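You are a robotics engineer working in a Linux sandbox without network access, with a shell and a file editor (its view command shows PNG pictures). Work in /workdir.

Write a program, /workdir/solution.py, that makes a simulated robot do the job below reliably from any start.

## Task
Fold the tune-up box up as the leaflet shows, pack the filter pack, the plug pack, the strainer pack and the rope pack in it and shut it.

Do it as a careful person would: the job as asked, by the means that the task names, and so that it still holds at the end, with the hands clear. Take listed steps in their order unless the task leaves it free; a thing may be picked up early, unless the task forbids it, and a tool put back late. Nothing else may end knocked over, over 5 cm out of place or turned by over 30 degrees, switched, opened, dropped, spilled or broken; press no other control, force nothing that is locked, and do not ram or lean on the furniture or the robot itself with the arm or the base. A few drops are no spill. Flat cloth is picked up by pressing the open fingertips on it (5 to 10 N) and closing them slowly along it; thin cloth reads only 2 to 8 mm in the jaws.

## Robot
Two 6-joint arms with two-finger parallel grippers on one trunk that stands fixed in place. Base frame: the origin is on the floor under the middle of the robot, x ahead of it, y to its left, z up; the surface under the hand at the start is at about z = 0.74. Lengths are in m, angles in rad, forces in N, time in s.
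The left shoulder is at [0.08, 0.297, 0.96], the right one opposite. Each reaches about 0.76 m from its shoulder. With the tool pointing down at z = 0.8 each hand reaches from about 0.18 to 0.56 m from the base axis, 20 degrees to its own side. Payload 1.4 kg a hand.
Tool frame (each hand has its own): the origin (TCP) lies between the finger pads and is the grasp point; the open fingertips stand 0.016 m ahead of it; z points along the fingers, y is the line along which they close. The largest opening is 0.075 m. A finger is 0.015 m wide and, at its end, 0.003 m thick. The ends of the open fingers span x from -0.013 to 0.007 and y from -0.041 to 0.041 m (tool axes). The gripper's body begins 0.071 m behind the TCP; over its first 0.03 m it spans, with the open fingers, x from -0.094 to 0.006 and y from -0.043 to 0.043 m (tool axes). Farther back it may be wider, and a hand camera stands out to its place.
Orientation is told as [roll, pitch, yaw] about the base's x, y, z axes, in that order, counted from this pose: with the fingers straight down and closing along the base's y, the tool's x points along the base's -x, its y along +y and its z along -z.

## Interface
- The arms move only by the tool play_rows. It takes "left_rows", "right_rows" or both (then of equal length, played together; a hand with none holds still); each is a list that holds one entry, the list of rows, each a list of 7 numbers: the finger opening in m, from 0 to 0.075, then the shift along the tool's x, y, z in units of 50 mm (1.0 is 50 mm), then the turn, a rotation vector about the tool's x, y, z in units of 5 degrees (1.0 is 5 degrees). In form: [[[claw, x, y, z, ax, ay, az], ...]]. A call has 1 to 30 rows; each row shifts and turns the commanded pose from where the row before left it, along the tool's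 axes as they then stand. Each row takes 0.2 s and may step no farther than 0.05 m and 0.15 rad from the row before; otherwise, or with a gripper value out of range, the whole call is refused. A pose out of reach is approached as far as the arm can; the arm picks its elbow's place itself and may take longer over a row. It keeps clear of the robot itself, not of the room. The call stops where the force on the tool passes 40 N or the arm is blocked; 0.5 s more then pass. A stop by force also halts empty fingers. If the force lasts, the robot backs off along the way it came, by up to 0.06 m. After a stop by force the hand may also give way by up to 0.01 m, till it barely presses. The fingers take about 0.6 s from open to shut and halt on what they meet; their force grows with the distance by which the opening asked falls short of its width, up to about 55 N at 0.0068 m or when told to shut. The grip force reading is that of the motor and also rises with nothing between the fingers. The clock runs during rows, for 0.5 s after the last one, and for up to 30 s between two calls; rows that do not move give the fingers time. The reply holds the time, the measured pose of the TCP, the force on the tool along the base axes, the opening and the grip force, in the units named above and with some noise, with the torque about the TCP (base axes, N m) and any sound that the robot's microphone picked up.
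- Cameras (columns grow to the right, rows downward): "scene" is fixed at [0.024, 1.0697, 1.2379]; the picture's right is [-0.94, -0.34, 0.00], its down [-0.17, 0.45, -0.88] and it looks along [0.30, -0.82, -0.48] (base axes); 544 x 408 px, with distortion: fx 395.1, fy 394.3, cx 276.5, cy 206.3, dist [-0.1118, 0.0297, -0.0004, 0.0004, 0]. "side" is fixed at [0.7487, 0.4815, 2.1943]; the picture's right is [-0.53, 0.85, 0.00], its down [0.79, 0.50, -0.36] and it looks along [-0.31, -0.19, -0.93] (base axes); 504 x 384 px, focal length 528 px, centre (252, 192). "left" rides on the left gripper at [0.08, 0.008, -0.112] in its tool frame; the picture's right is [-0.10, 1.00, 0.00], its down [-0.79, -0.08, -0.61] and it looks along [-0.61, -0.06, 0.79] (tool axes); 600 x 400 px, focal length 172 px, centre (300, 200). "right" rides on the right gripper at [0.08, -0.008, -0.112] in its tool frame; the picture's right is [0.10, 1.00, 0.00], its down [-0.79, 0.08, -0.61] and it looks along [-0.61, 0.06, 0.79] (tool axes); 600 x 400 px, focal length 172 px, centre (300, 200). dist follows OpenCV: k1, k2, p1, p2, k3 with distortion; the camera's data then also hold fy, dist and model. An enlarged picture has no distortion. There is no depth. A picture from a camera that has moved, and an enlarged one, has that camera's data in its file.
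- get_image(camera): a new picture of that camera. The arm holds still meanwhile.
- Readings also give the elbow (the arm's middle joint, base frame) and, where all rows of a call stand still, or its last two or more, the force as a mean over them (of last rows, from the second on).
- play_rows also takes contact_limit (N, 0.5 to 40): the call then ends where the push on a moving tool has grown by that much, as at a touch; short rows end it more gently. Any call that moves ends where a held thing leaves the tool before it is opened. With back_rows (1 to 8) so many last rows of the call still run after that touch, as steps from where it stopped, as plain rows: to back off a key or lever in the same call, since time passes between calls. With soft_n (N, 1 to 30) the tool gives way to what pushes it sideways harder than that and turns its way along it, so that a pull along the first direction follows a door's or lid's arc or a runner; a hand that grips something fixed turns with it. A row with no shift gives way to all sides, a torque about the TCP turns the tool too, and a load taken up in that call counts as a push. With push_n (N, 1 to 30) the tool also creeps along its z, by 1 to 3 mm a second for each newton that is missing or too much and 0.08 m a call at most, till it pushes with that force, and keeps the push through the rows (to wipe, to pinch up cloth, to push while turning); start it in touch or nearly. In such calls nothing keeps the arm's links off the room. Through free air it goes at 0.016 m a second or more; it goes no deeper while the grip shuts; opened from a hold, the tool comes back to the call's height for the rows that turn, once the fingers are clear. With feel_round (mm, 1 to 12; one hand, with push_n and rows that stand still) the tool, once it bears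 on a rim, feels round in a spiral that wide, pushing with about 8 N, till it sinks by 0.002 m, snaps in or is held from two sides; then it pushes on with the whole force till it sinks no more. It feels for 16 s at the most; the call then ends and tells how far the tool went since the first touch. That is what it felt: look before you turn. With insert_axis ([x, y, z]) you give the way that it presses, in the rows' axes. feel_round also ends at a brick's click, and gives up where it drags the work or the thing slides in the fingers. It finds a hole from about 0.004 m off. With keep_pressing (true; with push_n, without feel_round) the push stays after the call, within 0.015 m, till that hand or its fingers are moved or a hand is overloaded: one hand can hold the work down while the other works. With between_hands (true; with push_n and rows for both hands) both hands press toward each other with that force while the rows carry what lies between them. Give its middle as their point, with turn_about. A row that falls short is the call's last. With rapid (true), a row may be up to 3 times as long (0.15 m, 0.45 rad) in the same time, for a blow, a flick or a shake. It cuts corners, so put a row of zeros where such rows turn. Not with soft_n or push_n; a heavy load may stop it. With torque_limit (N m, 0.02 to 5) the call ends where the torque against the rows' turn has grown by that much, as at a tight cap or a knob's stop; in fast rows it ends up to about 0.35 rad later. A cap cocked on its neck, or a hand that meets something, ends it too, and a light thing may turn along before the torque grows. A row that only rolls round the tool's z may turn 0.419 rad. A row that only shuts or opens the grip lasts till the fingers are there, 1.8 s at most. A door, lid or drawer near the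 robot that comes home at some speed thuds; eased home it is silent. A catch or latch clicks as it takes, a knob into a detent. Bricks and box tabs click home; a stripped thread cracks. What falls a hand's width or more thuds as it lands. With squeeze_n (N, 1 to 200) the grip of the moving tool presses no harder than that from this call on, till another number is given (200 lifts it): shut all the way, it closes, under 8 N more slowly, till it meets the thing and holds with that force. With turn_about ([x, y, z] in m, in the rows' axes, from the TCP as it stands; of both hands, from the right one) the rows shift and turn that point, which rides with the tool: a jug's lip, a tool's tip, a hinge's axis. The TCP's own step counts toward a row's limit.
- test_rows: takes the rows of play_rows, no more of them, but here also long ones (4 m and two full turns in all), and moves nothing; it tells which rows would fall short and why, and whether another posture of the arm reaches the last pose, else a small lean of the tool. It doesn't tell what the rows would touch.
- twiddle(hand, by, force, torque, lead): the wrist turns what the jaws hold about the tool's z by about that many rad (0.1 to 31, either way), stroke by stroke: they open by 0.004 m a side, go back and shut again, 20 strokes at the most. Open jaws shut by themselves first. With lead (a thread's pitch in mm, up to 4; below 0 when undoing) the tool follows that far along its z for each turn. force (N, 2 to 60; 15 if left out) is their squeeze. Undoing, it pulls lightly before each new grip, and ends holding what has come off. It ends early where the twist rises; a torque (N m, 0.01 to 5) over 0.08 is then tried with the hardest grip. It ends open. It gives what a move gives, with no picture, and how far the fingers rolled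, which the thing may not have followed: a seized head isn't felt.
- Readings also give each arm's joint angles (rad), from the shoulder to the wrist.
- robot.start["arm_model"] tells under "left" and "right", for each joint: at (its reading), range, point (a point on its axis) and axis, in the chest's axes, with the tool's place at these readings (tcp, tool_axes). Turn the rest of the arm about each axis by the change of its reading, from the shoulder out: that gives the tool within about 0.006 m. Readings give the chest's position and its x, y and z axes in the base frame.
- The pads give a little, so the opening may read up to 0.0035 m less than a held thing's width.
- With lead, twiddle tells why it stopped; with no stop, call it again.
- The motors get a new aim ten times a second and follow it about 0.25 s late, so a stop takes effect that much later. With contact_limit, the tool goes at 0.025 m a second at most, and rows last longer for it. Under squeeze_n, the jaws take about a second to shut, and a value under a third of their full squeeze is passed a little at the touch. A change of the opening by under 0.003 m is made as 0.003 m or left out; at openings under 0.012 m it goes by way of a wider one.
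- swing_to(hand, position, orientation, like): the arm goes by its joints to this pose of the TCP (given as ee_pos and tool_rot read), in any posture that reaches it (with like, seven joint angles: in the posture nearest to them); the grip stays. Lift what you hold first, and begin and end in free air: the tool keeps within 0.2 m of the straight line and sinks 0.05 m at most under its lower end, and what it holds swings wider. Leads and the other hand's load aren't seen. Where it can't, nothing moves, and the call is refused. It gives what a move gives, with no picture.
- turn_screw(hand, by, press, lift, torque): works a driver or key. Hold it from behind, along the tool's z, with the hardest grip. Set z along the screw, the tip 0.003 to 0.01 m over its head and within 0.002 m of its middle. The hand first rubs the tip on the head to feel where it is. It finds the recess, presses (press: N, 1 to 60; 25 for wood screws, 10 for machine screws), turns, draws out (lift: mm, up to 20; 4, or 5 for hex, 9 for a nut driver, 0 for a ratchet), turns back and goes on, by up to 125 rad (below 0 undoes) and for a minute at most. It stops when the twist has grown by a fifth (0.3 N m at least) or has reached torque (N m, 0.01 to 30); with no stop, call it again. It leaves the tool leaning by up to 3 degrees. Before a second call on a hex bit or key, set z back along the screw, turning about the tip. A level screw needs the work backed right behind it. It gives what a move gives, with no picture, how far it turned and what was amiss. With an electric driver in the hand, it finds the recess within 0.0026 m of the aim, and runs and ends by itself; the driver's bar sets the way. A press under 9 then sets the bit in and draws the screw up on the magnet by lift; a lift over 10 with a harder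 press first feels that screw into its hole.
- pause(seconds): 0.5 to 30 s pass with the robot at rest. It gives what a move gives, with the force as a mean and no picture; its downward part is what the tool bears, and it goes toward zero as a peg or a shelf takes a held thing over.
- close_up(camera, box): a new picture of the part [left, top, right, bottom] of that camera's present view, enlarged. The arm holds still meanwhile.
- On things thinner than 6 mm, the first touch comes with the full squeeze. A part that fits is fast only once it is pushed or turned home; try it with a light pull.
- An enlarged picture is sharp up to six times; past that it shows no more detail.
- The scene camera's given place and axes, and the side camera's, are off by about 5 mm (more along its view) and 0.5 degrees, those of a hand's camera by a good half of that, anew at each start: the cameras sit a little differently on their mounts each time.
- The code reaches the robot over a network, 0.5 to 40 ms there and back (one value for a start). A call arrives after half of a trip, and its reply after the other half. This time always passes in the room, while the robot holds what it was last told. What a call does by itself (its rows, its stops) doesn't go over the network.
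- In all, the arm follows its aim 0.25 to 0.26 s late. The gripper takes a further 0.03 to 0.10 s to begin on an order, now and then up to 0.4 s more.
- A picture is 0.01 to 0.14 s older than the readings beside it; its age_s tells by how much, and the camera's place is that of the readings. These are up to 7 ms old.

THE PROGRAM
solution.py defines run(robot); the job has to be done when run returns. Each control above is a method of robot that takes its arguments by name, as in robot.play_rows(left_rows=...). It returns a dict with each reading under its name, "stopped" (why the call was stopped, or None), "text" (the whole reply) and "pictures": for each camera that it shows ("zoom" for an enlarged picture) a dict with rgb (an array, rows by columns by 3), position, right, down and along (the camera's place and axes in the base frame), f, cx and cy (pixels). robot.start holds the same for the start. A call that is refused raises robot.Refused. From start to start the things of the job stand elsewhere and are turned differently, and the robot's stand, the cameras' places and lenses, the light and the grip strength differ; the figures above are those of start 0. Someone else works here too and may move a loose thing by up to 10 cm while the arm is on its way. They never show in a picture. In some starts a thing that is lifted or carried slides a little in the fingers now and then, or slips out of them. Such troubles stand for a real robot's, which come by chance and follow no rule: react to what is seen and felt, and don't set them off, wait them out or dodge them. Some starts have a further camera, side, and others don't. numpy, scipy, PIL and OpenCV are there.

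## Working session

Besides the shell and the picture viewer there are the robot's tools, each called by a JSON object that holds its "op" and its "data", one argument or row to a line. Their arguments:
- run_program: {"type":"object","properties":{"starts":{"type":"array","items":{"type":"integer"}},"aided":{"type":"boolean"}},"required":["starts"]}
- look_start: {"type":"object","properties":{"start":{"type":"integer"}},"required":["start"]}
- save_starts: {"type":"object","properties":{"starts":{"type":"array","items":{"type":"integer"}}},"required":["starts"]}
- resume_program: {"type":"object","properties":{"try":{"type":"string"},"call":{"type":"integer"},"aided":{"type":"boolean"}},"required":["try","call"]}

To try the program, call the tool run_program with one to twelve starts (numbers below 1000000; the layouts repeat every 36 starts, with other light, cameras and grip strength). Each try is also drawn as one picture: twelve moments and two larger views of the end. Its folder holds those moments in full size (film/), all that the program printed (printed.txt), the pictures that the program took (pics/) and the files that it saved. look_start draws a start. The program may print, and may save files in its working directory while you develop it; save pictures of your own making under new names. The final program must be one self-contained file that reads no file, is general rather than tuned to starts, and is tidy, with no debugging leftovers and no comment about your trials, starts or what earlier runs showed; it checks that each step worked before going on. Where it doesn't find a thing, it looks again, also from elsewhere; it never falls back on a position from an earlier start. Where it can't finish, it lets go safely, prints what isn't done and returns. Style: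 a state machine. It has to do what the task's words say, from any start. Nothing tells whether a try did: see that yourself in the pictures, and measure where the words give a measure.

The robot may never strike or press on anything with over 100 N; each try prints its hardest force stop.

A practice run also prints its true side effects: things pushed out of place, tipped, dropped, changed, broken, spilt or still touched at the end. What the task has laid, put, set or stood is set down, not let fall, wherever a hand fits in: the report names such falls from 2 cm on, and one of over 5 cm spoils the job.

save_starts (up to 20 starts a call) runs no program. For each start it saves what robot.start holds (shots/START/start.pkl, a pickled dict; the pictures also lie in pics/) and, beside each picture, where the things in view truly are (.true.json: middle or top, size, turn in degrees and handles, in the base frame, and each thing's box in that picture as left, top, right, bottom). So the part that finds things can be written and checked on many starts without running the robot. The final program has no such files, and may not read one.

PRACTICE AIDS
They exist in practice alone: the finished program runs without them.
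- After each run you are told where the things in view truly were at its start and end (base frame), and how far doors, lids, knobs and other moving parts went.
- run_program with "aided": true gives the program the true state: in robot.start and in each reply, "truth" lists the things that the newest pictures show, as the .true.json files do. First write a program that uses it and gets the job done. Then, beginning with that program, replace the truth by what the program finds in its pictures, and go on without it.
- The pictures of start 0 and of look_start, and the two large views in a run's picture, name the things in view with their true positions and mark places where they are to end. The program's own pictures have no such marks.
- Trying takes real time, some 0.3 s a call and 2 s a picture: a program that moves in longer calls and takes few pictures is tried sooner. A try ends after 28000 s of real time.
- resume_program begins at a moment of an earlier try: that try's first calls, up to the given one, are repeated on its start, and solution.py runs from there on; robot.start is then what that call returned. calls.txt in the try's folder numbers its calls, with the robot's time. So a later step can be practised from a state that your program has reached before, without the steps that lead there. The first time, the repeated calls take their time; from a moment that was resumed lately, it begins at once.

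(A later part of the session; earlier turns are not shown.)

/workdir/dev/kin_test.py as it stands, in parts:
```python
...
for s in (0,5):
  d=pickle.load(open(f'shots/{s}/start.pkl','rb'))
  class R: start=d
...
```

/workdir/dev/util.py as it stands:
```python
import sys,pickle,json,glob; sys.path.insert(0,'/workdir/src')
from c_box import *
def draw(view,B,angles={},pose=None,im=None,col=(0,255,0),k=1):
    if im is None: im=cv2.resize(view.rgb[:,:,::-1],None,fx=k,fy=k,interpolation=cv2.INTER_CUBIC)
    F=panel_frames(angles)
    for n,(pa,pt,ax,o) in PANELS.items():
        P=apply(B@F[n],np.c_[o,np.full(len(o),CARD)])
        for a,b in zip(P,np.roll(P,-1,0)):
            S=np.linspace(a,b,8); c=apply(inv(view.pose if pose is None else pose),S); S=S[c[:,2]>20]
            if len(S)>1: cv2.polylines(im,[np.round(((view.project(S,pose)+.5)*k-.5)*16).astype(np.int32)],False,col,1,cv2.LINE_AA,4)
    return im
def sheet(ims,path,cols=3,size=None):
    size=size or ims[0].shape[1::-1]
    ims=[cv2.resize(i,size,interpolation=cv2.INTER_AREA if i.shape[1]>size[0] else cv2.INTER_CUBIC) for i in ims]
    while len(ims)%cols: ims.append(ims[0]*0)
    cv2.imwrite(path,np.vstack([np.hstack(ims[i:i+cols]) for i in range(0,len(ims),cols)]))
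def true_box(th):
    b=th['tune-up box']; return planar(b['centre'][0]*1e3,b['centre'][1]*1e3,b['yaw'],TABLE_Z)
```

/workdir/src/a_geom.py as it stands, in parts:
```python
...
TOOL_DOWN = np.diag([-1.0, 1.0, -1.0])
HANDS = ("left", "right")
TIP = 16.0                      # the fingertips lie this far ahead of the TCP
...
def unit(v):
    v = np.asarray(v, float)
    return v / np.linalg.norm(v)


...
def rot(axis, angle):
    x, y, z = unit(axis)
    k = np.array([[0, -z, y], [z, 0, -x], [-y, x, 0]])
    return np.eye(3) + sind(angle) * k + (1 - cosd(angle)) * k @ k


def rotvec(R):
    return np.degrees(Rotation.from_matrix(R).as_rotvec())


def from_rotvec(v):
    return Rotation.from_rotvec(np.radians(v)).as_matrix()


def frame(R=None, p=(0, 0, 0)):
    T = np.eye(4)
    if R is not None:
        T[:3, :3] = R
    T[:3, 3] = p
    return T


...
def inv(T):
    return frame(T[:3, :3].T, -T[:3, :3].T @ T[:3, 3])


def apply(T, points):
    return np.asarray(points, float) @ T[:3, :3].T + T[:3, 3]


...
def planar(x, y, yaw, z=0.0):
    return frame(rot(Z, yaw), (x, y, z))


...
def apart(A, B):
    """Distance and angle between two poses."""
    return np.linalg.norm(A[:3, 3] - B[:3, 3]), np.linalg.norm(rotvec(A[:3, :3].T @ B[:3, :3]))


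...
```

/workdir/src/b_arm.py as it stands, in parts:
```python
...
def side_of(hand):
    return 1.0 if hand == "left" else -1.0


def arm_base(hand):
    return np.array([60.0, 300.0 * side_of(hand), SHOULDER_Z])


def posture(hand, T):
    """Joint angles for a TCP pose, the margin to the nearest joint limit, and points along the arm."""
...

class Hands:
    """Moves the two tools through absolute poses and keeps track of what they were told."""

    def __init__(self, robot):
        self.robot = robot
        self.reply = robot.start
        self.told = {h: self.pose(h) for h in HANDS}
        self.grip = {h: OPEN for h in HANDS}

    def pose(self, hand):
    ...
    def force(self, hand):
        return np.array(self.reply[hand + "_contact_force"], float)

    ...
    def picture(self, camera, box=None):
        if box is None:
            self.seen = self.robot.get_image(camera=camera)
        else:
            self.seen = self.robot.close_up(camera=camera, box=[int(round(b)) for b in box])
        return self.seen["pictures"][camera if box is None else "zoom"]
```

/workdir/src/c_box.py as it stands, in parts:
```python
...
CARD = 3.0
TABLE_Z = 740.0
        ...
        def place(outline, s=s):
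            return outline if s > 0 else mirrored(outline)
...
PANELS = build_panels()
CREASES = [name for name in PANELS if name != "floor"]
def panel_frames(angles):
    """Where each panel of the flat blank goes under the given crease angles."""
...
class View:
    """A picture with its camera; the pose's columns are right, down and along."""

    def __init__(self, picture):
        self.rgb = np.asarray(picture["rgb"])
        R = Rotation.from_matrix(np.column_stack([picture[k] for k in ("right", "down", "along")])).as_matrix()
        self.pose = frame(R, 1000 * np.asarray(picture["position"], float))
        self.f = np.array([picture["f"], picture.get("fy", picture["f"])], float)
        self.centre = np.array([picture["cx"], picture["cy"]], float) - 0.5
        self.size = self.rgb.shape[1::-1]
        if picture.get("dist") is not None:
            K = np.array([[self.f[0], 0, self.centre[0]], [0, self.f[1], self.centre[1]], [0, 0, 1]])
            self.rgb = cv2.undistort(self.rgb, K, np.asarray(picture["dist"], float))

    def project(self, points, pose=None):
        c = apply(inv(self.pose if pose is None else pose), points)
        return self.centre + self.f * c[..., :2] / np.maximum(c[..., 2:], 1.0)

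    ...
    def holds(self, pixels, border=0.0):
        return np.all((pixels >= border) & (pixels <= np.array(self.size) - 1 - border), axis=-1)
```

```bash
cd /workdir; cat > dev/calfit3.py <<'E'
from calfit import *
def links(hand,q):
    s=side_of(hand); L=[frame(None,arm_base(hand))]
    for T in (frame(rot(Z,-s*q[0])),frame(rot(Y,q[1]),(20,0,0)),frame(rot(Y,q[2]-90),(0,0,264)),frame(rot(Y,q[3]-90),(245,0,60)),frame(rot(X,s*(q[4]-90)),(0,0,-74)),frame(rot(Z,s*q[5]))): L.append(L[-1]@T)
    return L,L[-1]@frame(TOOL_DOWN,(-44,0,-166.3))
def fk2(hand,q,x):
    s=side_of(hand); x=x.reshape(-1,6); T=frame(from_rotvec(x[0,3:]),arm_base(hand)+x[0,:3])
    for i,A in enumerate((frame(rot(Z,-s*q[0])),frame(rot(Y,q[1]),(20,0,0)),frame(rot(Y,q[2]-90),(0,0,264)),frame(rot(Y,q[3]-90),(245,0,60)),frame(rot(X,s*(q[4]-90)),(0,0,-74)),frame(rot(Z,s*q[5])))): T=T@A@frame(from_rotvec(x[i+1,3:]),x[i+1,:3])
    return T@frame(TOOL_DOWN,(-44,0,-166.3))
for run in sys.argv[1:]:
  out=pickle.load(open(f'runs/{run}/cal.pkl','rb'))
  for hand in HANDS:
    D=[(posture(h,M)[0],Tt) for h,M,Tt,sd,n in out if h==hand and sd[:3].max()<1.2]
    for pt,pr in ((1,.1),(5,.1),(15,.1),(5,.5),(15,.5),(15,2)):
      P=np.tile([pt]*3+[pr]*3,(7,1)).astype(float); P[6,:3]=max(pt,5); P[6,3:]=max(pr,.5)
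      for i,j in ((1,5),(2,4),(3,4),(4,4),(5,3),(6,5)): P[i,j]=3
      P=P.ravel()
      def res(x):
        r=[]
        for q,Tt in D:
            E=inv(fk2(hand,q,x))@Tt; r+=list(E[:3,3])+list(3*rotvec(E[:3,:3]))
        return np.r_[r,x/P]
      s=least_squares(res,np.zeros(42)); n=6*len(D); r=s.fun[:n].reshape(-1,6)
      Hh=s.jac@np.linalg.inv(s.jac.T@s.jac)@s.jac.T
      loo=np.array([np.linalg.solve(np.eye(6)-Hh[6*i:6*i+6,6*i:6*i+6],r[i]) for i in range(len(D))])
      print(hand,pt,pr,'rms',np.sqrt((r**2).mean(0))/[1,1,1,3,3,3],'loo',np.sqrt((loo**2).mean(0))/[1,1,1,3,3,3])
      if pt==15 and pr==.1: print(s.x.reshape(7,6))
E
python3 dev/calfit3.py 008_start3
```

```text
left 1 0.1 rms [1.1 0.8 0.5 0.1 0.2 0.2] loo [1.7 1.1 0.7 0.2 0.3 0.2]
left 5 0.1 rms [0.6 0.6 0.3 0.1 0.2 0.2] loo [0.9 0.8 0.5 0.1 0.2 0.2]
left 15 0.1 rms [0.5 0.6 0.3 0.1 0.2 0.2] loo [0.9 0.8 0.5 0.1 0.2 0.2]
[[-8.9  3.9 -0.8  0.1 -0.  -0. ]
 [-4.4  0.1 -0.8  0.1 -0.  -0.1]
 [ 3.3  0.1 -1.9  0.1 -0.4  0. ]
 [ 0.4  0.1 -5.8 -0.  -1.   0.1]
 [-0.6  0.1 -0.3 -0.  -2.1 -0. ]
 [-0.6 -1.5  3.7 -0.3 -0.   0. ]
 [-0.3  2.9  3.7  0.2  0.   3.5]]
left 5 0.5 rms [0.5 0.5 0.2 0.1 0.2 0.1] loo [0.9 0.8 0.4 0.1 0.2 0.1]
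left 15 0.5 rms [0.5 0.5 0.2 0.1 0.2 0.1] loo [1.  0.8 0.4 0.1 0.2 0.1]
left 15 2 rms [0.5 0.5 0.2 0.1 0.2 0.1] loo [1.  0.8 0.4 0.1 0.2 0.1]
right 1 0.1 rms [0.6 1.  0.6 0.2 0.3 0.2] loo [1.1 1.5 1.  0.3 0.3 0.2]
right 5 0.1 rms [0.6 0.9 0.5 0.2 0.2 0.2] loo [1.5 1.7 1.1 0.2 0.3 0.2]
right 15 0.1 rms [0.6 0.9 0.5 0.2 0.2 0.2] loo [2.5 2.2 1.6 0.2 0.3 0.2]
[[ 3.3 -3.6 -2.7 -0.  -0.  -0. ]
 [ 1.3 -0.5 -2.7 -0.   0.  -0.7]
 [-1.7 -0.5  1.5 -0.1  0.2 -0. ]
 [ 1.1 -0.5  0.9  0.   0.5 -0.1]
 [ 0.1 -0.5  0.4  0.   0.6  0. ]
 [ 0.1  1.4  3.4  1.6 -0.  -0. ]
 [-1.8  1.4  3.4  0.2  0.2 -0.6]]
right 5 0.5 rms [0.6 0.7 0.4 0.2 0.2 0.1] loo [1.8 1.7 1.2 0.2 0.3 0.1]
right 15 0.5 rms [0.6 0.7 0.4 0.2 0.2 0.1] loo [2.7 2.2 1.7 0.2 0.3 0.2]
right 15 2 rms [0.6 0.6 0.4 0.1 0.2 0.1] loo [2.7 2.6 2.  0.2 0.4 0.2]
```

```bash
cd /workdir; cat > dev/t1.py <<'E'
from util import *
ims=[]
for run in ('008_start3','008_start39'):
  th,log=pickle.load(open(f'runs/{run}/log.pkl','rb'))
  for l in (log[2],log[13]):
    hand,T,M,p,q=l; v=View(p); k=6
    print(hand,np.round(inv(M)@v.pose,3)[:3].tolist(),v.f)
    im=cv2.resize(v.rgb[:,:,::-1],None,fx=k,fy=k,interpolation=cv2.INTER_CUBIC)
    im=(255*(im/255.)**.6).astype('u1')
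    for s in (-1,1):
        for y0,y1 in ((37.5,37.5),(40.5,45.5)):
            P=np.array([[7,s*y1,-14],[7,s*y0,16],[-5,s*y0,16],[-34,s*y1,-14]])
            cv2.polylines(im,[np.round(((v.project(apply(M,P))+.5)*k-.5)*16).astype(np.int32)],False,(0,255,0),1,cv2.LINE_AA,4)
    ims.append(im[160*k:235*k,225*k:375*k])
sheet(ims,'view/m1.png',2)
E
cd /workdir; PYTHONPATH=dev python3 dev/t1.py
```

```text
Traceback (most recent call last):
  File "/workdir/dev/t1.py", line 1, in <module>
    from util import *
  File "/workdir/dev/util.py", line 2, in <module>
    from c_box import *
  File "/workdir/src/c_box.py", line 1, in <module>
    from b_arm import *
  File "/workdir/src/b_arm.py", line 1, in <module>
    from a_geom import *
  File "/workdir/src/a_geom.py", line 3, in <module>
    import cv2
ModuleNotFoundError: No module named 'cv2'
```

View /workdir/view/m1.png

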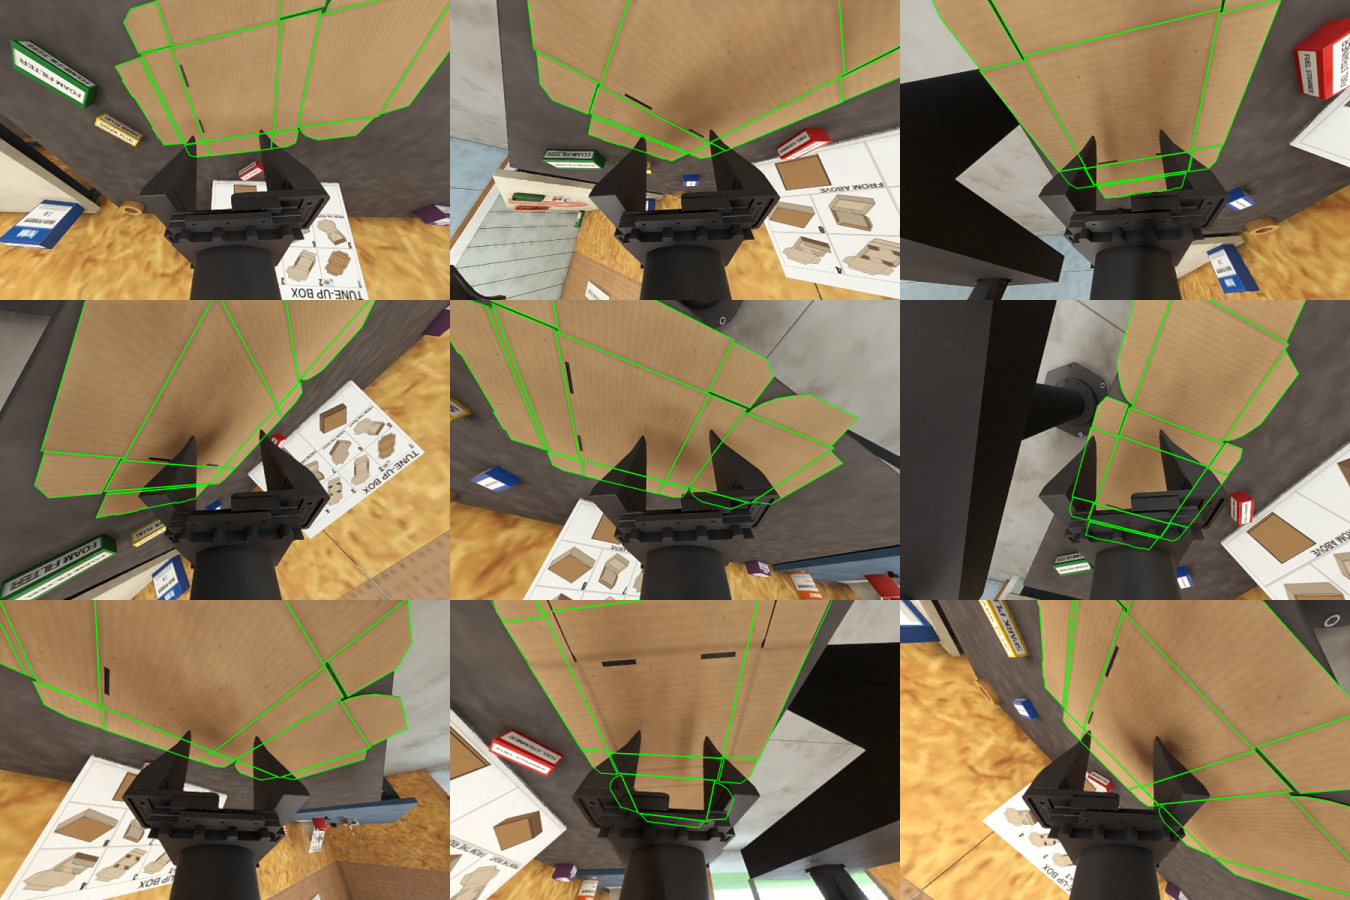

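```bash
cd /workdir; python3 dev/t1.py
```

```text
left [[-0.097, -0.786, -0.61, 79.692], [0.995, -0.076, -0.059, 7.903], [-0.0, -0.613, 0.79, -111.55]] [171.8 171.8]
right [[0.1, -0.787, -0.608, 79.633], [0.995, 0.078, 0.062, -7.46], [-0.001, -0.611, 0.791, -112.331]] [171.8 171.8]
left [[-0.096, -0.787, -0.61, 80.409], [0.995, -0.077, -0.058, 7.039], [-0.001, -0.612, 0.791, -111.761]] [171.8 171.8]
right [[0.098, -0.787, -0.609, 79.377], [0.995, 0.077, 0.061, -7.656], [-0.001, -0.612, 0.791, -112.001]] [171.8 171.8]
```

View /workdir/view/m1.png

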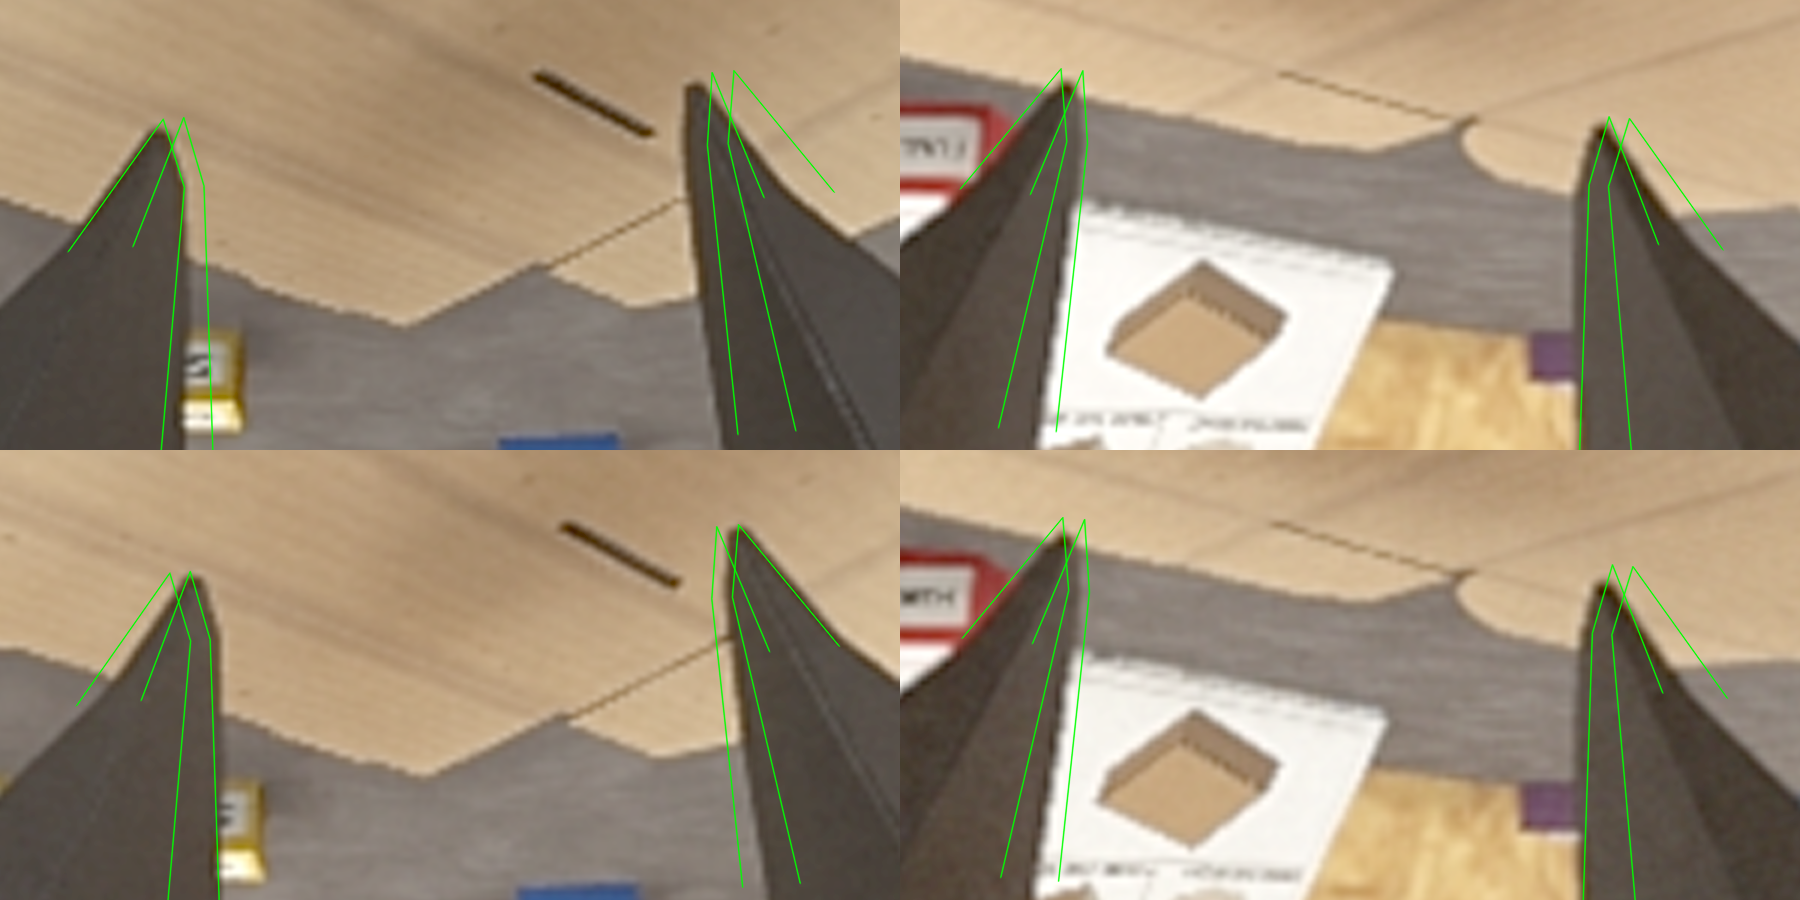

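```bash
cd /workdir; python3 - <<'E'
s=open('src/b_arm.py').read()
s=s.replace('''class Hands:
''','''def true_pose(hand, q, errors):
    """The TCP pose for joint readings, given the arm's errors: 6 joint offsets, then 7 link shifts."""
    s = side_of(hand)
    q = q + errors[:6]
    links = ((rot(Z, -s * q[0]), arm_base(hand)), (rot(Y, q[1]), (20, 0, 0)), (rot(Y, q[2] - 90), (0, 0, 264)),
             (rot(Y, q[3] - 90), (245, 0, 60)), (rot(X, s * (q[4] - 90)), (0, 0, -74)),
             (rot(Z, s * q[5]), (0, 0, 0)), (TOOL_DOWN, (-44, 0, -166.3)))
    T = np.eye(4)
    for (R, p), off in zip(links, errors[6:].reshape(7, 3)):
        T = T @ frame(R, p + off)
    return T


def camera_mount(hand):
    s = side_of(hand)
    axes = np.array([[-0.0978 * s, -0.7866, -0.6096], [0.9952, -0.0773 * s, -0.0599 * s], [0, -0.6126, 0.7904]])
    return frame(Rotation.from_matrix(axes).as_matrix(), (79.8, 7.84 * s, -111.7))


def cuboid(xs, ys, zs):
    return np.array([(x, y, z) for x in xs for y in ys for z in zs], float)


def rod(a, b, radius):
    along = unit(np.subtract(b, a))
    across = unit(np.cross(along, X if abs(along[0]) < 0.8 else Y))
    ring = np.array([rot(along, k * 45) @ across for k in range(8)]) * radius * 1.05
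    return np.vstack([a + ring, b + ring])


def gripper_parts(hand, gap):
    """Convex pieces of the gripper in the tool frame."""
    levels = ((TIP, -5, 3), (-14, -35, 7.5), (-42, -64, 19), (-52, -100, 23), (-65, -100, 23))
    parts = []
    for s in (-1, 1):
        rings = [cuboid((x, 7), (s * gap / 2, s * (gap / 2 + t)), (z,)) for z, x, t in levels]
        parts += [np.vstack(pair) for pair in zip(rings, rings[1:])]
    y = 8 * side_of(hand)
    return parts + [cuboid((-97, 7), (-43, 43), (-90, -65)), rod((-44, 0, -90), (-44, 0, -200), 29),
                    cuboid((68, 98), (y - 12, y + 12), (-135, -105)), rod((-20, 0, -122), (75, y, -124), 6)]


def arm_parts(hand, T):
    """Convex pieces of the arm in the base frame."""
    shoulder, elbow, forearm_end, wrist = posture(hand, T)[2]
    outward = unit(np.cross(T[:3, 2], np.cross(Z, wrist - shoulder)))
    return [rod(shoulder, elbow, 42), rod(elbow, forearm_end, 45), rod(forearm_end, wrist, 40),
            rod(wrist, wrist + 72 * outward, 32), rod(forearm_end, wrist + 55 * outward, 32)]


class Hands:
''')
open('src/b_arm.py','w').write(s)
E
cat > src/d_see.py <<'E'
from c_box import *


# ---------------------------------------------------------------- seeing

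def card_likeness(rgb):
    """0 to 1 for each pixel: how much its colour is that of brown card, whatever the shade."""
    c = cv2.GaussianBlur(rgb.astype(np.float32), (0, 0), 0.7) + 2
    warmth = np.log(c[..., 0] / c[..., 2])
    tint = np.log(c[..., 0] / c[..., 1]) - 0.42 * warmth
    return (np.clip((warmth - 0.25) / 0.2, 0, 1) * np.clip((1.25 - warmth) / 0.15, 0, 1)
            * np.clip((0.18 - abs(tint)) / 0.06, 0, 1) * np.clip((c[..., 0] - 25) / 20, 0, 1))


def sample(image, pixels):
    p = np.asarray(pixels, np.float32)
    return cv2.remap(image, p[..., 0], p[..., 1], cv2.INTER_LINEAR, borderMode=cv2.BORDER_REPLICATE)


def silhouette(view, parts):
    """Mask of the convex pieces (base frame) in a picture."""
    mask = np.zeros(view.size[::-1], np.uint8)
    for part in parts:
        depth = apply(inv(view.pose), part)[:, 2] - 25
        ahead, behind = depth > 0, depth <= 0
        if not ahead.any():
            continue
        s = (depth[ahead, None] / (depth[ahead, None] - depth[None, behind]))[..., None]
        cuts = (part[ahead, None] * (1 - s) + part[None, behind] * s).reshape(-1, 3)
        pixels = np.clip(view.project(np.vstack([part[ahead], cuts])), -2e4, 2e4)
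        cv2.fillConvexPoly(mask, cv2.convexHull(np.round(pixels).astype(np.int32)), 1)
    return mask


def build_edge_samples():
    """Points along the panels' outlines, with panel number, direction along and direction outward."""
    rows = []
    for i, (_, _, _, outline) in enumerate(PANELS.values()):
        after = np.roll(outline, -1, 0)
        turn = np.sign(np.sum(outline[:, 0] * after[:, 1] - outline[:, 1] * after[:, 0]))
        for a, b in zip(outline, after):
            length = np.linalg.norm(b - a)
            count, t = int(length / 6), (b - a) / length
            rows += [[i, *(a + (k + 0.5) / count * (b - a)), CARD / 2, *t, 0, turn * t[1], -turn * t[0], 0]
                     for k in range(count)]
    rows = np.array(rows)
    return rows[:, 0].astype(int), rows[:, 1:4], rows[:, 4:7], rows[:, 7:]


EDGE_PANEL, EDGE_POINT, EDGE_ALONG, EDGE_OUT = build_edge_samples()


def panel_slabs(frames):
    return [apply(frames[name], np.vstack([np.c_[outline, np.full(len(outline), z)] for z in (0, CARD)]))
            for name, (_, _, _, outline) in PANELS.items()]


def outline_in(view, frames):
    """The points of the box's outer contour: panel numbers, places, pixels and outward directions."""
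    stack = np.array([frames[name] for name in PANELS])[EDGE_PANEL]
    R = stack[:, :3, :3]
    middle = np.einsum("nij,nj->ni", R, EDGE_POINT) + stack[:, :3, 3]
    along, out = np.einsum("nij,nj->ni", R, EDGE_ALONG), np.einsum("nij,nj->ni", R, EDGE_OUT)
    across = np.cross(middle - view.pose[:3, 3], along)
    across *= np.sign(np.sum(across * out, 1))[:, None] / (np.linalg.norm(across, axis=1)[:, None] + 1e-9)
    points = middle + R[:, :, 2] * (CARD / 2 * np.sign(np.sum(across * R[:, :, 2], 1)))[:, None]
    pixels = view.project(points)
    tangent = view.project(points + along) - pixels
    normal = np.c_[tangent[:, 1], -tangent[:, 0]] / (np.linalg.norm(tangent, axis=1)[:, None] + 1e-9)
    normal *= np.sign(np.sum((view.project(points + across) - pixels) * normal, 1))[:, None]
    box = silhouette(view, panel_slabs(frames)).astype(np.float32)
    beyond = sample(box, pixels[:, None] + np.array([2.5, 4.0])[None, :, None] * normal[:, None]).max(1)
    keep = view.holds(pixels, 4) & (apply(inv(view.pose), points)[:, 2] > 40) & (beyond < 0.3)
    return EDGE_PANEL[keep], points[keep], pixels[keep], normal[keep]


def find_card_edges(view, pixels, normals, reach, hidden):
    """Offsets along the normals to where the card ends, and whether such an edge was found."""
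    s = np.arange(-np.ceil(reach.max()) - 4, np.ceil(reach.max()) + 4.01, 0.5)
    line = pixels[:, None] + s[None, :, None] * normals[:, None]
    step = ndimage.correlate1d(sample(view.card, line), np.r_[np.ones(6), 0, -np.ones(6)] / 6, mode="nearest")
    slope = -ndimage.gaussian_filter1d(sample(view.warm, line), 1.5, order=1)
    usable = (step > 0.45) & (abs(s) <= reach[:, None]) & (sample(hidden, line) < 0.1) & view.holds(line, 2)
    score = np.where(usable, slope, 0) * np.exp(-0.5 * (s / reach[:, None]) ** 2)
    i, n = np.clip(score.argmax(1), 1, len(s) - 2), np.arange(len(pixels))
    a, b, c = slope[n, i - 1], slope[n, i], slope[n, i + 1]
    return s[i] + 0.5 * np.clip(0.5 * (a - c) / (a - 2 * b + c - 1e-9), -1, 1), score[n, i] > 0.6


class Estimate:
    """Kalman filter over the errors of arms and cameras, the box's place and its crease angles."""

    SLACK = np.array([0.8] * 3 + [0.2] * 3)

    def __init__(self):
        spreads = {"place": [1.0, 1.0, 0.2], "creases": [0.2] * len(CREASES)}
        for hand in HANDS:
            spreads[hand, "arm"] = [3.0] * 6 + [12.0] * 3 + [2.0] * 15 + [3.0] * 3
            spreads[hand, "mount"] = [3.5] * 3 + [0.35] * 3
            spreads[hand, "slack"] = list(self.SLACK)
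        for camera in ("scene", "side"):
            spreads[camera] = [8.0, 8.0, 12.0] + [0.7] * 3
        ends = np.cumsum([len(s) for s in spreads.values()])
        self.part = {key: np.arange(end - len(s), end) for (key, s), end in zip(spreads.items(), ends)}
        self.P = np.diag(np.concatenate(list(spreads.values())) ** 2)
        self.x = np.zeros(ends[-1])
        self.last_joints = {}

    def loosen(self, index, spread, value=None):
        """Forgets what was known about some of the state."""
        self.P[index, :] = self.P[:, index] = 0
        self.P[index, index] = np.square(spread)
        if value is not None:
            self.x[index] = value

    def crease_index(self, name):
        return self.part["creases"][CREASES.index(name)]

    def box(self, x=None):
        return planar(*(self.x if x is None else x)[self.part["place"]], TABLE_Z)

    def angles(self, x=None):
        return dict(zip(CREASES, (self.x if x is None else x)[self.part["creases"]]))

    def frames(self, x=None):
        box = self.box(x)
        return {name: box @ F for name, F in panel_frames(self.angles(x)).items()}

    @staticmethod
    def nudge(d):
        return frame(from_rotvec(d[3:]), d[:3])

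    def tool(self, hand, read, x=None):
        """Where the TCP truly is when it reads as given."""
        x = self.x if x is None else x
        return true_pose(hand, posture(hand, read)[0], x[self.part[hand, "arm"]]) @ self.nudge(
            x[self.part[hand, "slack"]])

    def reading(self, hand, true):
        """What the TCP has to read to be truly at a pose."""
        read = true
        for _ in range(4):
            read = read @ inv(self.tool(hand, read)) @ true
        return read

    def camera(self, view, x=None):
        x = self.x if x is None else x
        if view.name not in HANDS:
            return view.given @ self.nudge(x[self.part[view.name]])
        mount = camera_mount(view.name)
        return self.tool(view.name, view.given @ inv(mount), x) @ mount @ self.nudge(x[self.part[view.name, "mount"]])

    def arm_moved(self, hand, read):
        """The play in the joints is the less known the farther the arm has gone since its last picture."""
        q = posture(hand, read)[0]
        kept = math.exp(-np.abs(q - self.last_joints.get(hand, q)).max() / 20)
        index = self.part[hand, "slack"]
        self.x[index] *= kept
        self.P[index, :] *= kept
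        self.P[:, index] *= kept
        self.P[index, index] += (1 - kept ** 2) * self.SLACK ** 2
        self.last_joints[hand] = q

    def _jacobian(self, view, x, panels, points, normals):
        """How far each contour point moves along its normal, per unit of each state variable."""
        pose, eps = self.camera(view, x), 0.01
        J = np.zeros((len(points), len(x)))
        pixels = view.project(points, pose)
        keys = [(view.name, k) for k in ("arm", "mount", "slack")] if view.name in HANDS else [view.name]
        for j in np.concatenate([self.part[k] for k in keys]):
            moved = self.camera(view, x + eps * (np.arange(len(x)) == j))
            J[:, j] = np.sum((view.project(points, moved) - pixels) * normals, 1) / eps
        back = np.array([inv(F) for F in self.frames(x).values()])
        for j in np.concatenate([self.part["place"], self.part["creases"]]):
            change = (np.array(list(self.frames(x + eps * (np.arange(len(x)) == j)).values())) @ back)[panels]
            moved = np.einsum("nij,nj->ni", change[:, :3, :3], points) + change[:, :3, 3]
            J[:, j] = np.sum((view.project(moved, pose) - pixels) * normals, 1) / eps
        return J

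    def _solve(self, x, J, offsets, weights):
        """One Kalman update, linearised at x."""
        information = np.linalg.inv(self.P) + J.T @ (J * weights[:, None])
        P = np.linalg.inv(information)
        return self.x + P @ (J.T @ (weights * (offsets + J @ (x - self.x)))), P

    def fit(self, views, least=0.55):
        """Takes in the box's contour from pictures; returns the share of it that was found in place."""
        x, P = self.x.copy(), self.P
        for widest in (30, 20, 12, 8, 5, 3, 2.5):
            J, offsets, found, reach = [], [], [], []
            for view in views:
                view.pose = self.camera(view, x)
                panels, points, pixels, normals = outline_in(view, self.frames(x))
                clear = sample(view.hidden, pixels[:, None])[:, 0] < 0.1 if len(pixels) else np.zeros(0, bool)
                if clear.sum() < 5:
                    continue
                J.append(self._jacobian(view, x, panels[clear], points[clear], normals[clear]))
                reach.append(np.clip(3 * np.sqrt(np.sum(J[-1] @ self.P * J[-1], 1)), 2.5, widest))
                edges = find_card_edges(view, pixels[clear], normals[clear], reach[-1], view.hidden)
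                offsets.append(edges[0])
                found.append(edges[1])
            if not J:
                return 0.0
            J, offsets, found, reach = (np.concatenate(a) for a in (J, offsets, found, reach))
            start, rest = x, offsets
            for scale in (1.0, 0.5, 0.25, 0.15):
                weights = found / (1 + (rest / np.maximum(scale * reach, 0.7)) ** 2) ** 2
                x, P = self._solve(start, J, offsets, weights)
                rest = offsets - J @ (x - start)
        share = float(np.mean(found & (abs(rest) < 1.2)))
        if share >= least and found.sum() >= 20:
            self.x, self.P = x, P
        for view in views:
            view.pose = self.camera(view)
        return share

    def fit_fingertips(self, view, gap):
        """Ties a hand camera to its fingers, from a close picture of the open fingertips over card."""
        hand = view.name
        index = self.part[hand, "mount"]
        tips = np.array([(6.3, s * (gap / 2 + 1.3), 15.3) for s in (-1, 1)])

        def predict(d):
            return view.project(tips, camera_mount(hand) @ self.nudge(d)).ravel()

        seen, scale = [], view.f[0] / 172
        for u, v in predict(self.x[index]).reshape(2, 2):
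            left, top = int(u - 14 * scale), int(v - 14 * scale)
            if left < 0 or top < 0:
                return False
            red = cv2.GaussianBlur(view.rgb[top:int(v + 14 * scale), left:int(u + 14 * scale), 0], (0, 0), 1.0)
            labels, _ = ndimage.label(red < 0.5 * (np.percentile(red, 3) + np.percentile(red, 65)))
            bottom = labels[-1][labels[-1] > 0]
            if not bottom.size:
                return False
            rows, columns = np.nonzero(labels == np.bincount(bottom).argmax())
            near = rows <= rows.min() + 0.8 * scale
            if rows.min() == 0 or np.ptp(columns[near]) > 5 * scale:
                return False
            seen += [left + columns[near].mean(), top + rows.min() - 0.5]
        J = np.zeros((4, len(self.x)))
        base = predict(self.x[index])
        J[:, index] = np.column_stack([(predict(self.x[index] + 0.01 * e) - base) / 0.01 for e in np.eye(6)])
        self.x, self.P = self._solve(self.x, J, np.array(seen) - base, np.full(4, 1 / (0.25 * scale) ** 2))
        return True
E
python3 - <<'E'
s=open('/workdir/src/c_box.py').read()
s=s.replace("def __init__(self, picture):","def __init__(self, name, picture):\n        self.name = name").replace('''        self.pose = frame(R, 1000 * np.asarray(picture["position"], float))''','''        self.given = self.pose = frame(R, 1000 * np.asarray(picture["position"], float))''')
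open('/workdir/src/c_box.py','w').write(s)
s=open('/workdir/dev/util.py').read().replace('from c_box','from d_see')
open('/workdir/dev/util.py','w').write(s)
E
cat > dev/t1.py <<'E'
from util import *
import time
np.set_printoptions(precision=1,suppress=True,linewidth=200)
th,log=pickle.load(open('runs/008_start3/log.pkl','rb'))
E=Estimate(); b=th['tune-up box']; E.x[E.part['place']]=[b['centre'][0]*1e3,b['centre'][1]*1e3,b['yaw']]
mm=[]
for hand,T,M,p,q in log:
    v=View(hand,p); v.card=card_likeness(v.rgb); v.warm=v.rgb[...,0].astype('f')-v.rgb[...,2]
    read=v.given@inv(camera_mount(hand)); E.arm_moved(hand,read); mm.append((inv(M)@v.given)[:3,3])
    v.pose=E.camera(v); before=E.tool(hand,read)
    v.hidden=cv2.dilate(silhouette(v,[apply(before,p) for p in gripper_parts(hand,75)[:-2]]),np.ones((13,13),'u1')).astype('f')
    t=time.time(); sh=E.fit([v]); after=E.tool(hand,read)
    print(hand,round(sh,2),after[:3,3]-before[:3,3],round(apart(before,after)[1],2),round(time.time()-t,2))
    if len(mm) in (3,15): print(E.fit_fingertips(v,75),E.x[E.part[hand,'mount']])
print(np.abs(mm).mean(0).round(2).tolist())
E
python3 dev/t1.py
```

```text
left 0.99 [-4.8 -3.5  3.2] 4.77 0.18
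left 0.98 [ 2.2  0.1 -0.4] 0.1 0.16
left 1.0 [-4.6  1.1 -0.5] 0.33 0.16
True [ 3.2 -0.5 -1.6  0.   0.1  0.1]
left 1.0 [0.6 0.2 0.4] 0.32 0.17
left 1.0 [-0.6  0.  -0.6] 0.15 0.16
left 0.99 [0.5 1.2 0.8] 0.17 0.15
left 0.98 [ 0.7 -0.2 -0.3] 0.28 0.16
left 0.99 [ 1.6  0.9 -0.5] 0.22 0.16
left 0.98 [0.9 1.5 1. ] 0.34 0.16
left 0.99 [ 0.1 -0.4 -0.2] 0.15 0.16
left 0.99 [ 1.4 -1.4 -0.1] 0.42 0.16
left 0.98 [ 0.2  0.2 -0.5] 0.1 0.21
right 0.95 [-1.4 -8.  -0.5] 2.46 0.18
right 0.94 [ 0.7 -2.4 -2.1] 0.2 0.17
right 1.0 [ 0.8 -0.4 -1.3] 0.24 0.17
True [ 2.2  0.3 -2.7  0.1  0.   0.3]
right 1.0 [ 1.2 -1.2  0.5] 0.27 0.19
right 0.93 [-0.2  1.2 -1.4] 0.62 0.19
right 1.0 [ 1.3 -0.9  0.1] 0.34 0.2
right 0.98 [-1.9 -0.5  0.2] 0.4 0.22
right 0.99 [ 0.1 -0.6  0.1] 0.23 0.17
right 1.0 [0.9 1.7 1.1] 0.45 0.17
[79.76, 7.72, 112.01]
```

```bash
cd /workdir; sed -i 's/(79.8, 7.84 \* s, -111.7)/(79.8, 7.8 * s, -112.0)/' src/b_arm.py; cat > dev/t1.py <<'E'
from util import *
ims=[]
for s in range(36):
    d=pickle.load(open(f'shots/{s}/start.pkl','rb'))
    v=View('side',d['pictures']['side'])
    Xg,Yg=np.meshgrid(np.arange(900,0,-4.5),np.arange(750,-600,-4.5),indexing='ij')
    px=v.project(np.stack([Xg,Yg,0*Xg+740],-1)).astype('f')
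    im=cv2.remap(v.rgb[:,:,::-1],px[...,0],px[...,1],cv2.INTER_LINEAR)
    for y in (300,-300): cv2.circle(im,(int((750-y)/4.5),int(840/4.5)),int(500/4.5),(0,255,255),1)
    cv2.drawMarker(im,(int(750/4.5),int(520/4.5)),(0,0,255),0,8)
    cv2.putText(im,str(s),(3,18),0,.6,(0,0,255),2); ims.append(im)
sheet(ims,'view/m1.png',6)
E
python3 dev/t1.py
```

```text
(no output)
```

View /workdir/view/m1.png

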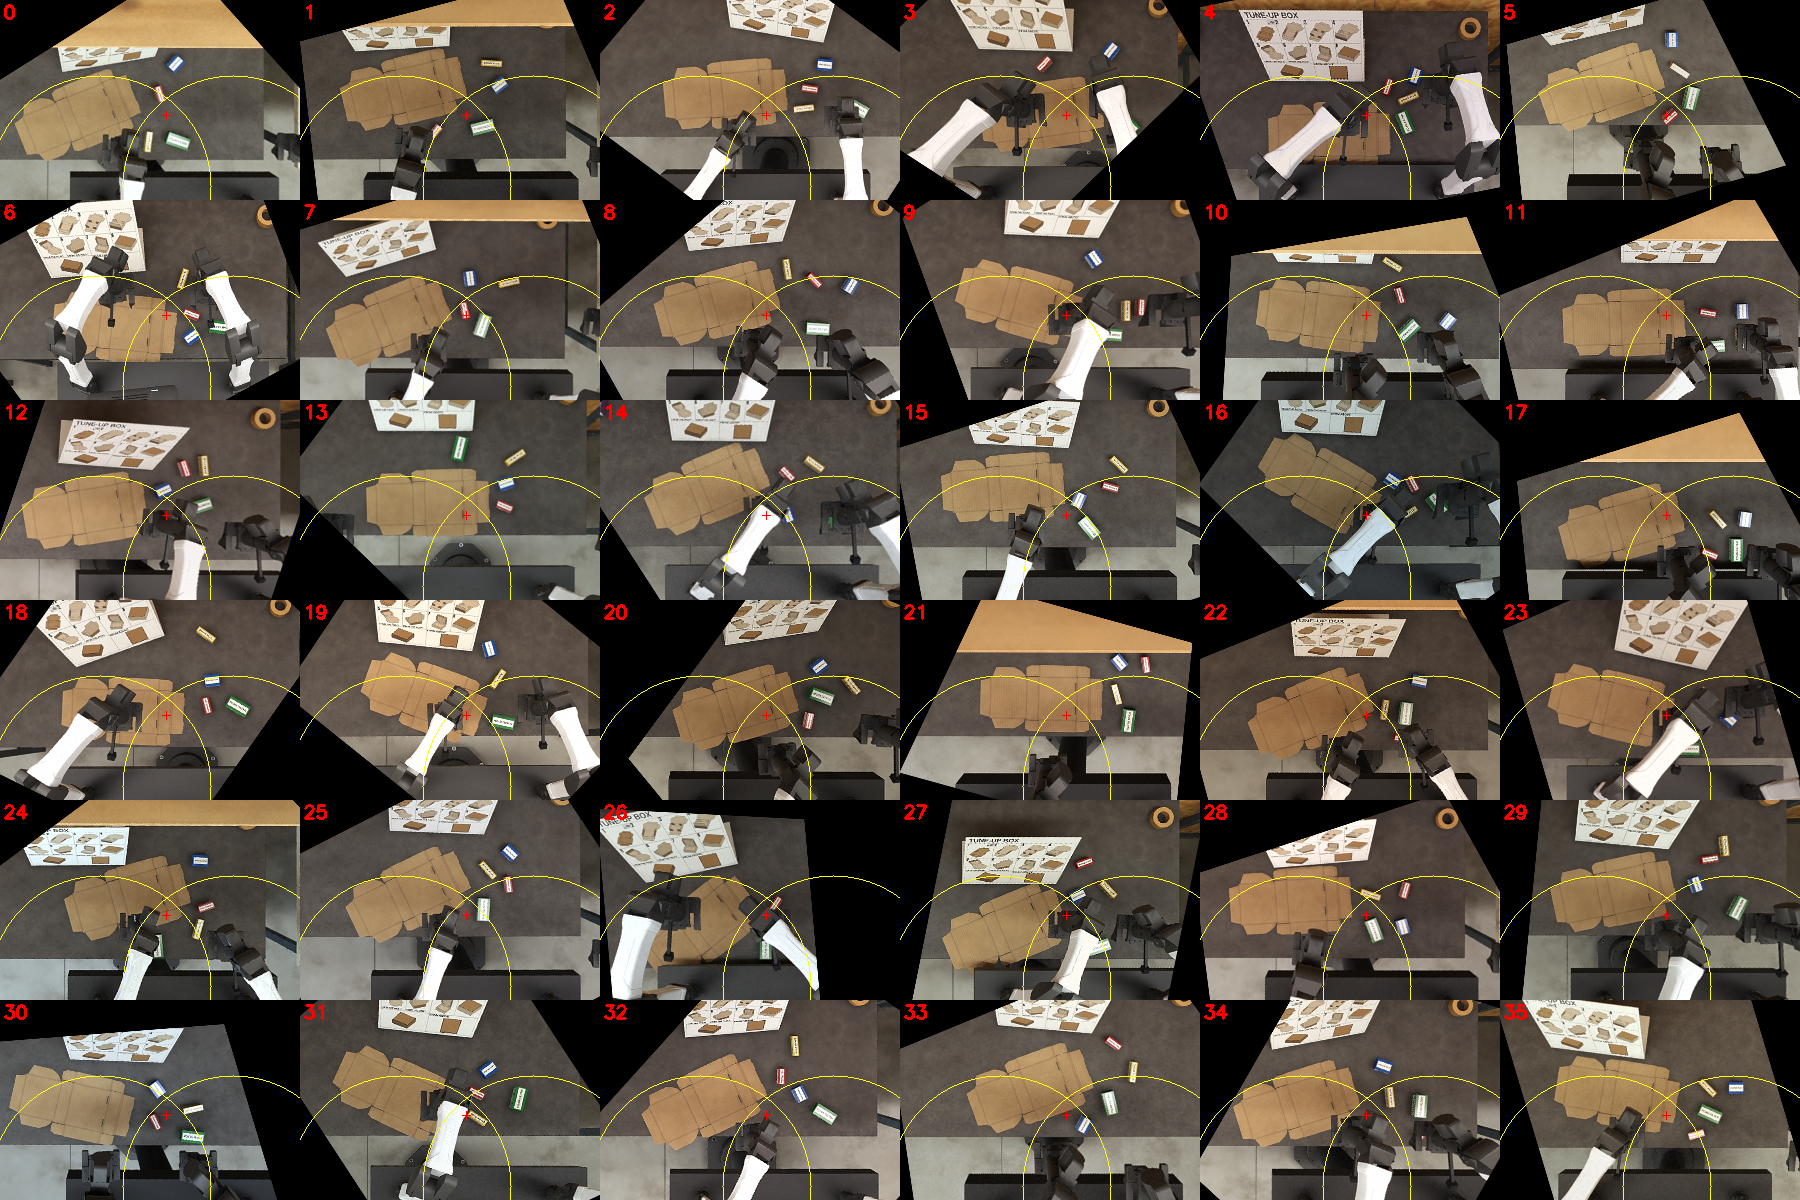

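```bash
cd /workdir; cat > src/e_rig.py <<'E'
from d_see import *


# ---------------------------------------------------------------- hands and eyes together

def other(hand):
    return HANDS[hand == "left"]


class Rig:
    """Moves the hands in true coordinates and keeps the estimate up to date."""

    def __init__(self, robot):
        self.hands = Hands(robot)
        self.estimate = Estimate()

    def where(self, hand):
        return self.estimate.tool(hand, self.hands.pose(hand))

    def aimed(self, hand):
        return self.estimate.tool(hand, self.hands.told[hand])

    def move(self, paths, **options):
        return self.hands.move({h: [self.estimate.reading(h, T) for T in path] for h, path in paths.items()},
                               **options)

    def go(self, hand, *poses, grip=None, **options):
        return self.move({hand: poses}, grip=None if grip is None else {hand: grip}, **options)

    def swing(self, hand, T):
        return self.hands.swing(hand, self.estimate.reading(hand, T))

    def robot_parts(self, without_camera_of=None):
        parts = [cuboid((-110, 130), (-410, 410), (835, 905)), rod((0, 0, 300), (0, 0, 840), 75)]
        for hand in HANDS:
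            T = self.where(hand)
            own = gripper_parts(hand, self.hands.gap(hand))
            parts += [apply(T, p) for p in (own[:-2] if hand == without_camera_of else own)] + arm_parts(hand, T)
        return parts

    def prepare(self, camera, picture):
        view = View(camera, picture)
        if camera in HANDS:
            self.estimate.arm_moved(camera, view.given @ inv(camera_mount(camera)))
        view.pose = self.estimate.camera(view)
        view.card = card_likeness(view.rgb)
        view.warm = view.rgb[..., 0].astype(np.float32) - view.rgb[..., 2]
        grow = 2 * int(np.clip(view.f[0] / 130, 5, 14)) + 1
        view.hidden = cv2.dilate(silhouette(view, self.robot_parts(camera)),
                                 np.ones((grow, grow), np.uint8)).astype(np.float32)
        return view

    def view(self, camera, around=None):
        """A new picture; enlarged to hold the given points, if any."""
        if around is None:
            return self.prepare(camera, self.hands.picture(camera))
        whole = View(camera, self.hands.robot.start["pictures"][camera])
        pose = self.estimate.camera(whole) if camera not in HANDS else self.where(camera) @ camera_mount(camera)
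        pixels = whole.project(around, pose)
        low = np.clip(pixels.min(0), 0, np.array(whole.size) - 40)
        high = np.clip(pixels.max(0), low + 39, whole.size)
        return self.prepare(camera, self.hands.picture(camera, [*low, *high]))
E
cat > dev/exp.py <<'E'
import sys; sys.path.insert(0,'/workdir/src'); sys.path.insert(0,'/workdir/dev')
from e_rig import *
from util import draw,sheet,true_box
import pickle,os,copy
from scipy.spatial import ConvexHull
np.set_printoptions(precision=1,suppress=True,linewidth=200)
NAMES={'left side':'near side','right side':'far side','left front ear':'near front ear','right front ear':'far front ear','left back ear':'near back ear','right back ear':'far back ear','front wall':'front','wall top':'ridge','inner wall':'inner','back wall':'back','lid':'lid','lid flap':'flap','left lid wing':'near wing','right lid wing':'far wing'}
SHORT={'near side':'nS','far side':'fS','near front ear':'nFE','far front ear':'fFE','near back ear':'nBE','far back ear':'fBE','front':'F','ridge':'R','inner':'I','back':'B','lid':'L','flap':'T','near wing':'nW','far wing':'fW'}
def true_angles(reply):
    return {NAMES[t['name'][12:]]:t['now'] for t in reply.get('truth',[]) if t['name'][12:] in NAMES}
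def tbox(reply):
    for t in reply.get('truth',[]):
        if t['name']=='tune-up box': return t
def fmt(a): return ' '.join(f'{SHORT[k]}={a[k]:.0f}' for k in CREASES if k in a and abs(a[k])>.5)
class Dev(Rig):
    def __init__(s,robot):
        super().__init__(robot); s.shots=[]; s.ang={}; s.ang.update(true_angles(robot.start))
    def log(s,tag,*hands):
        r=s.hands.reply; a=true_angles(r); s.ang.update(a); b=tbox(r); out=f"{tag} t={r['time']} {fmt(a)}"
        if b: out+=f" box={np.round(np.array(b['centre'])*1e3).astype(int).tolist()},{b['yaw']:.0f},{b['tilt']}"
        for h in hands:
            T=inv(s.estimate.box())@s.where(h); Bx=s.estimate.box()[:3,:3]
            out+=f" | {h[0]} tip={apply(T,(1,0,TIP))} F={Bx.T@s.hands.force(h)} g={s.hands.gap(h):.1f}"
        if r['stopped']: out+=' STOP '+r['stopped'][:70]
        for k in r:
            if 'sound' in k or 'heard' in k: out+=f' {k}={r[k]}'
        print(out)
    def shot(s,tag,cams=('scene',),centre=(0,0,40),r=170):
        for c in cams:
            v=s.view(c,None if c in HANDS else apply(s.estimate.box(),np.array(centre)+cuboid((-r,r),(-r,r),(-r*.3,r*.5))))
            s.ang.update(true_angles(s.hands.seen))
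            im=cv2.resize(v.rgb[:,:,::-1],(544,408)); cv2.putText(im,tag,(3,18),0,.6,(0,0,255),2); s.shots.append(im)
        sheet(s.shots[-12:],'sheet.png',3)
    def sync(s):
        b=tbox(s.hands.reply) or tbox(s.hands.seen)
        s.estimate.x[s.estimate.part['place']]=[b['centre'][0]*1e3,b['centre'][1]*1e3,b['yaw']]
        for k,v in s.ang.items(): s.estimate.x[s.estimate.crease_index(k)]=v
    def save(s,name): pickle.dump((s.estimate,s.hands.told,s.hands.grip,s.ang,{k:dict(p) for k,p in s.hands.robot.start['pictures'].items()}),open(name,'wb'))
    def load(s,name):
        s.estimate,s.hands.told,s.hands.grip,s.ang,pics=pickle.load(open(name,'rb'))
        for k,p in pics.items(): s.hands.robot.start.setdefault('pictures',{}).setdefault(k,p)
def lean(yaw,pitch=0,roll=0): return rot(Z,yaw)@rot(Y,-pitch)@rot(X,roll)@TOOL_DOWN
def home(hand): s=side_of(hand); return frame(lean(0),(250,s*400,930))
def calibrate(R):
    E=R.estimate; R.sync(); c=E.box()[:3,3]
    for hand in HANDS:
        s=side_of(hand); R.swing(other(hand),home(other(hand)))
        for i,(dx,dy,z,yaw,pitch,roll) in enumerate([(-60,0,880,-20,0,0),(0,-50,800,-40,20,0),(0,-50,800,-40,45,0),(0,0,800,-90,30,0),(-30,0,800,-40,10,35),(-30,0,800,-40,10,-35),(-60,60,800,30,0,0),(-100,0,800,-120,0,0)]):
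            T=frame(lean(s*yaw,pitch,s*roll),(c[0]+dx,c[1]+s*dy,z))
            if posture(hand,T)[1]<3 or not R.swing(hand,T): continue
            b=R.where(hand); sh=E.fit([R.view(hand)]); print(hand,i,round(sh,2),R.where(hand)[:3,3]-b[:3,3])
            if i==5:
                v=R.view(hand,apply(R.where(hand),cuboid((-12,25),(-60,60),(16,)))); print(E.fit_fingertips(v,R.hands.gap(hand)),E.x[E.part[hand,'mount']])
        R.swing(hand,home(hand))
    for c in ('scene','side'):
        print(c,E.fit([R.view(c,np.vstack(panel_slabs(E.frames())))]),E.x[E.part[c]])
E
cat > solution.py <<'E'
import sys; sys.path.insert(0,'/workdir/dev')
from exp import *
def run(robot):
    R=Dev(robot); calibrate(R); R.save('/workdir/dev/cal3.pkl')
E
```

```text
(no output)
```

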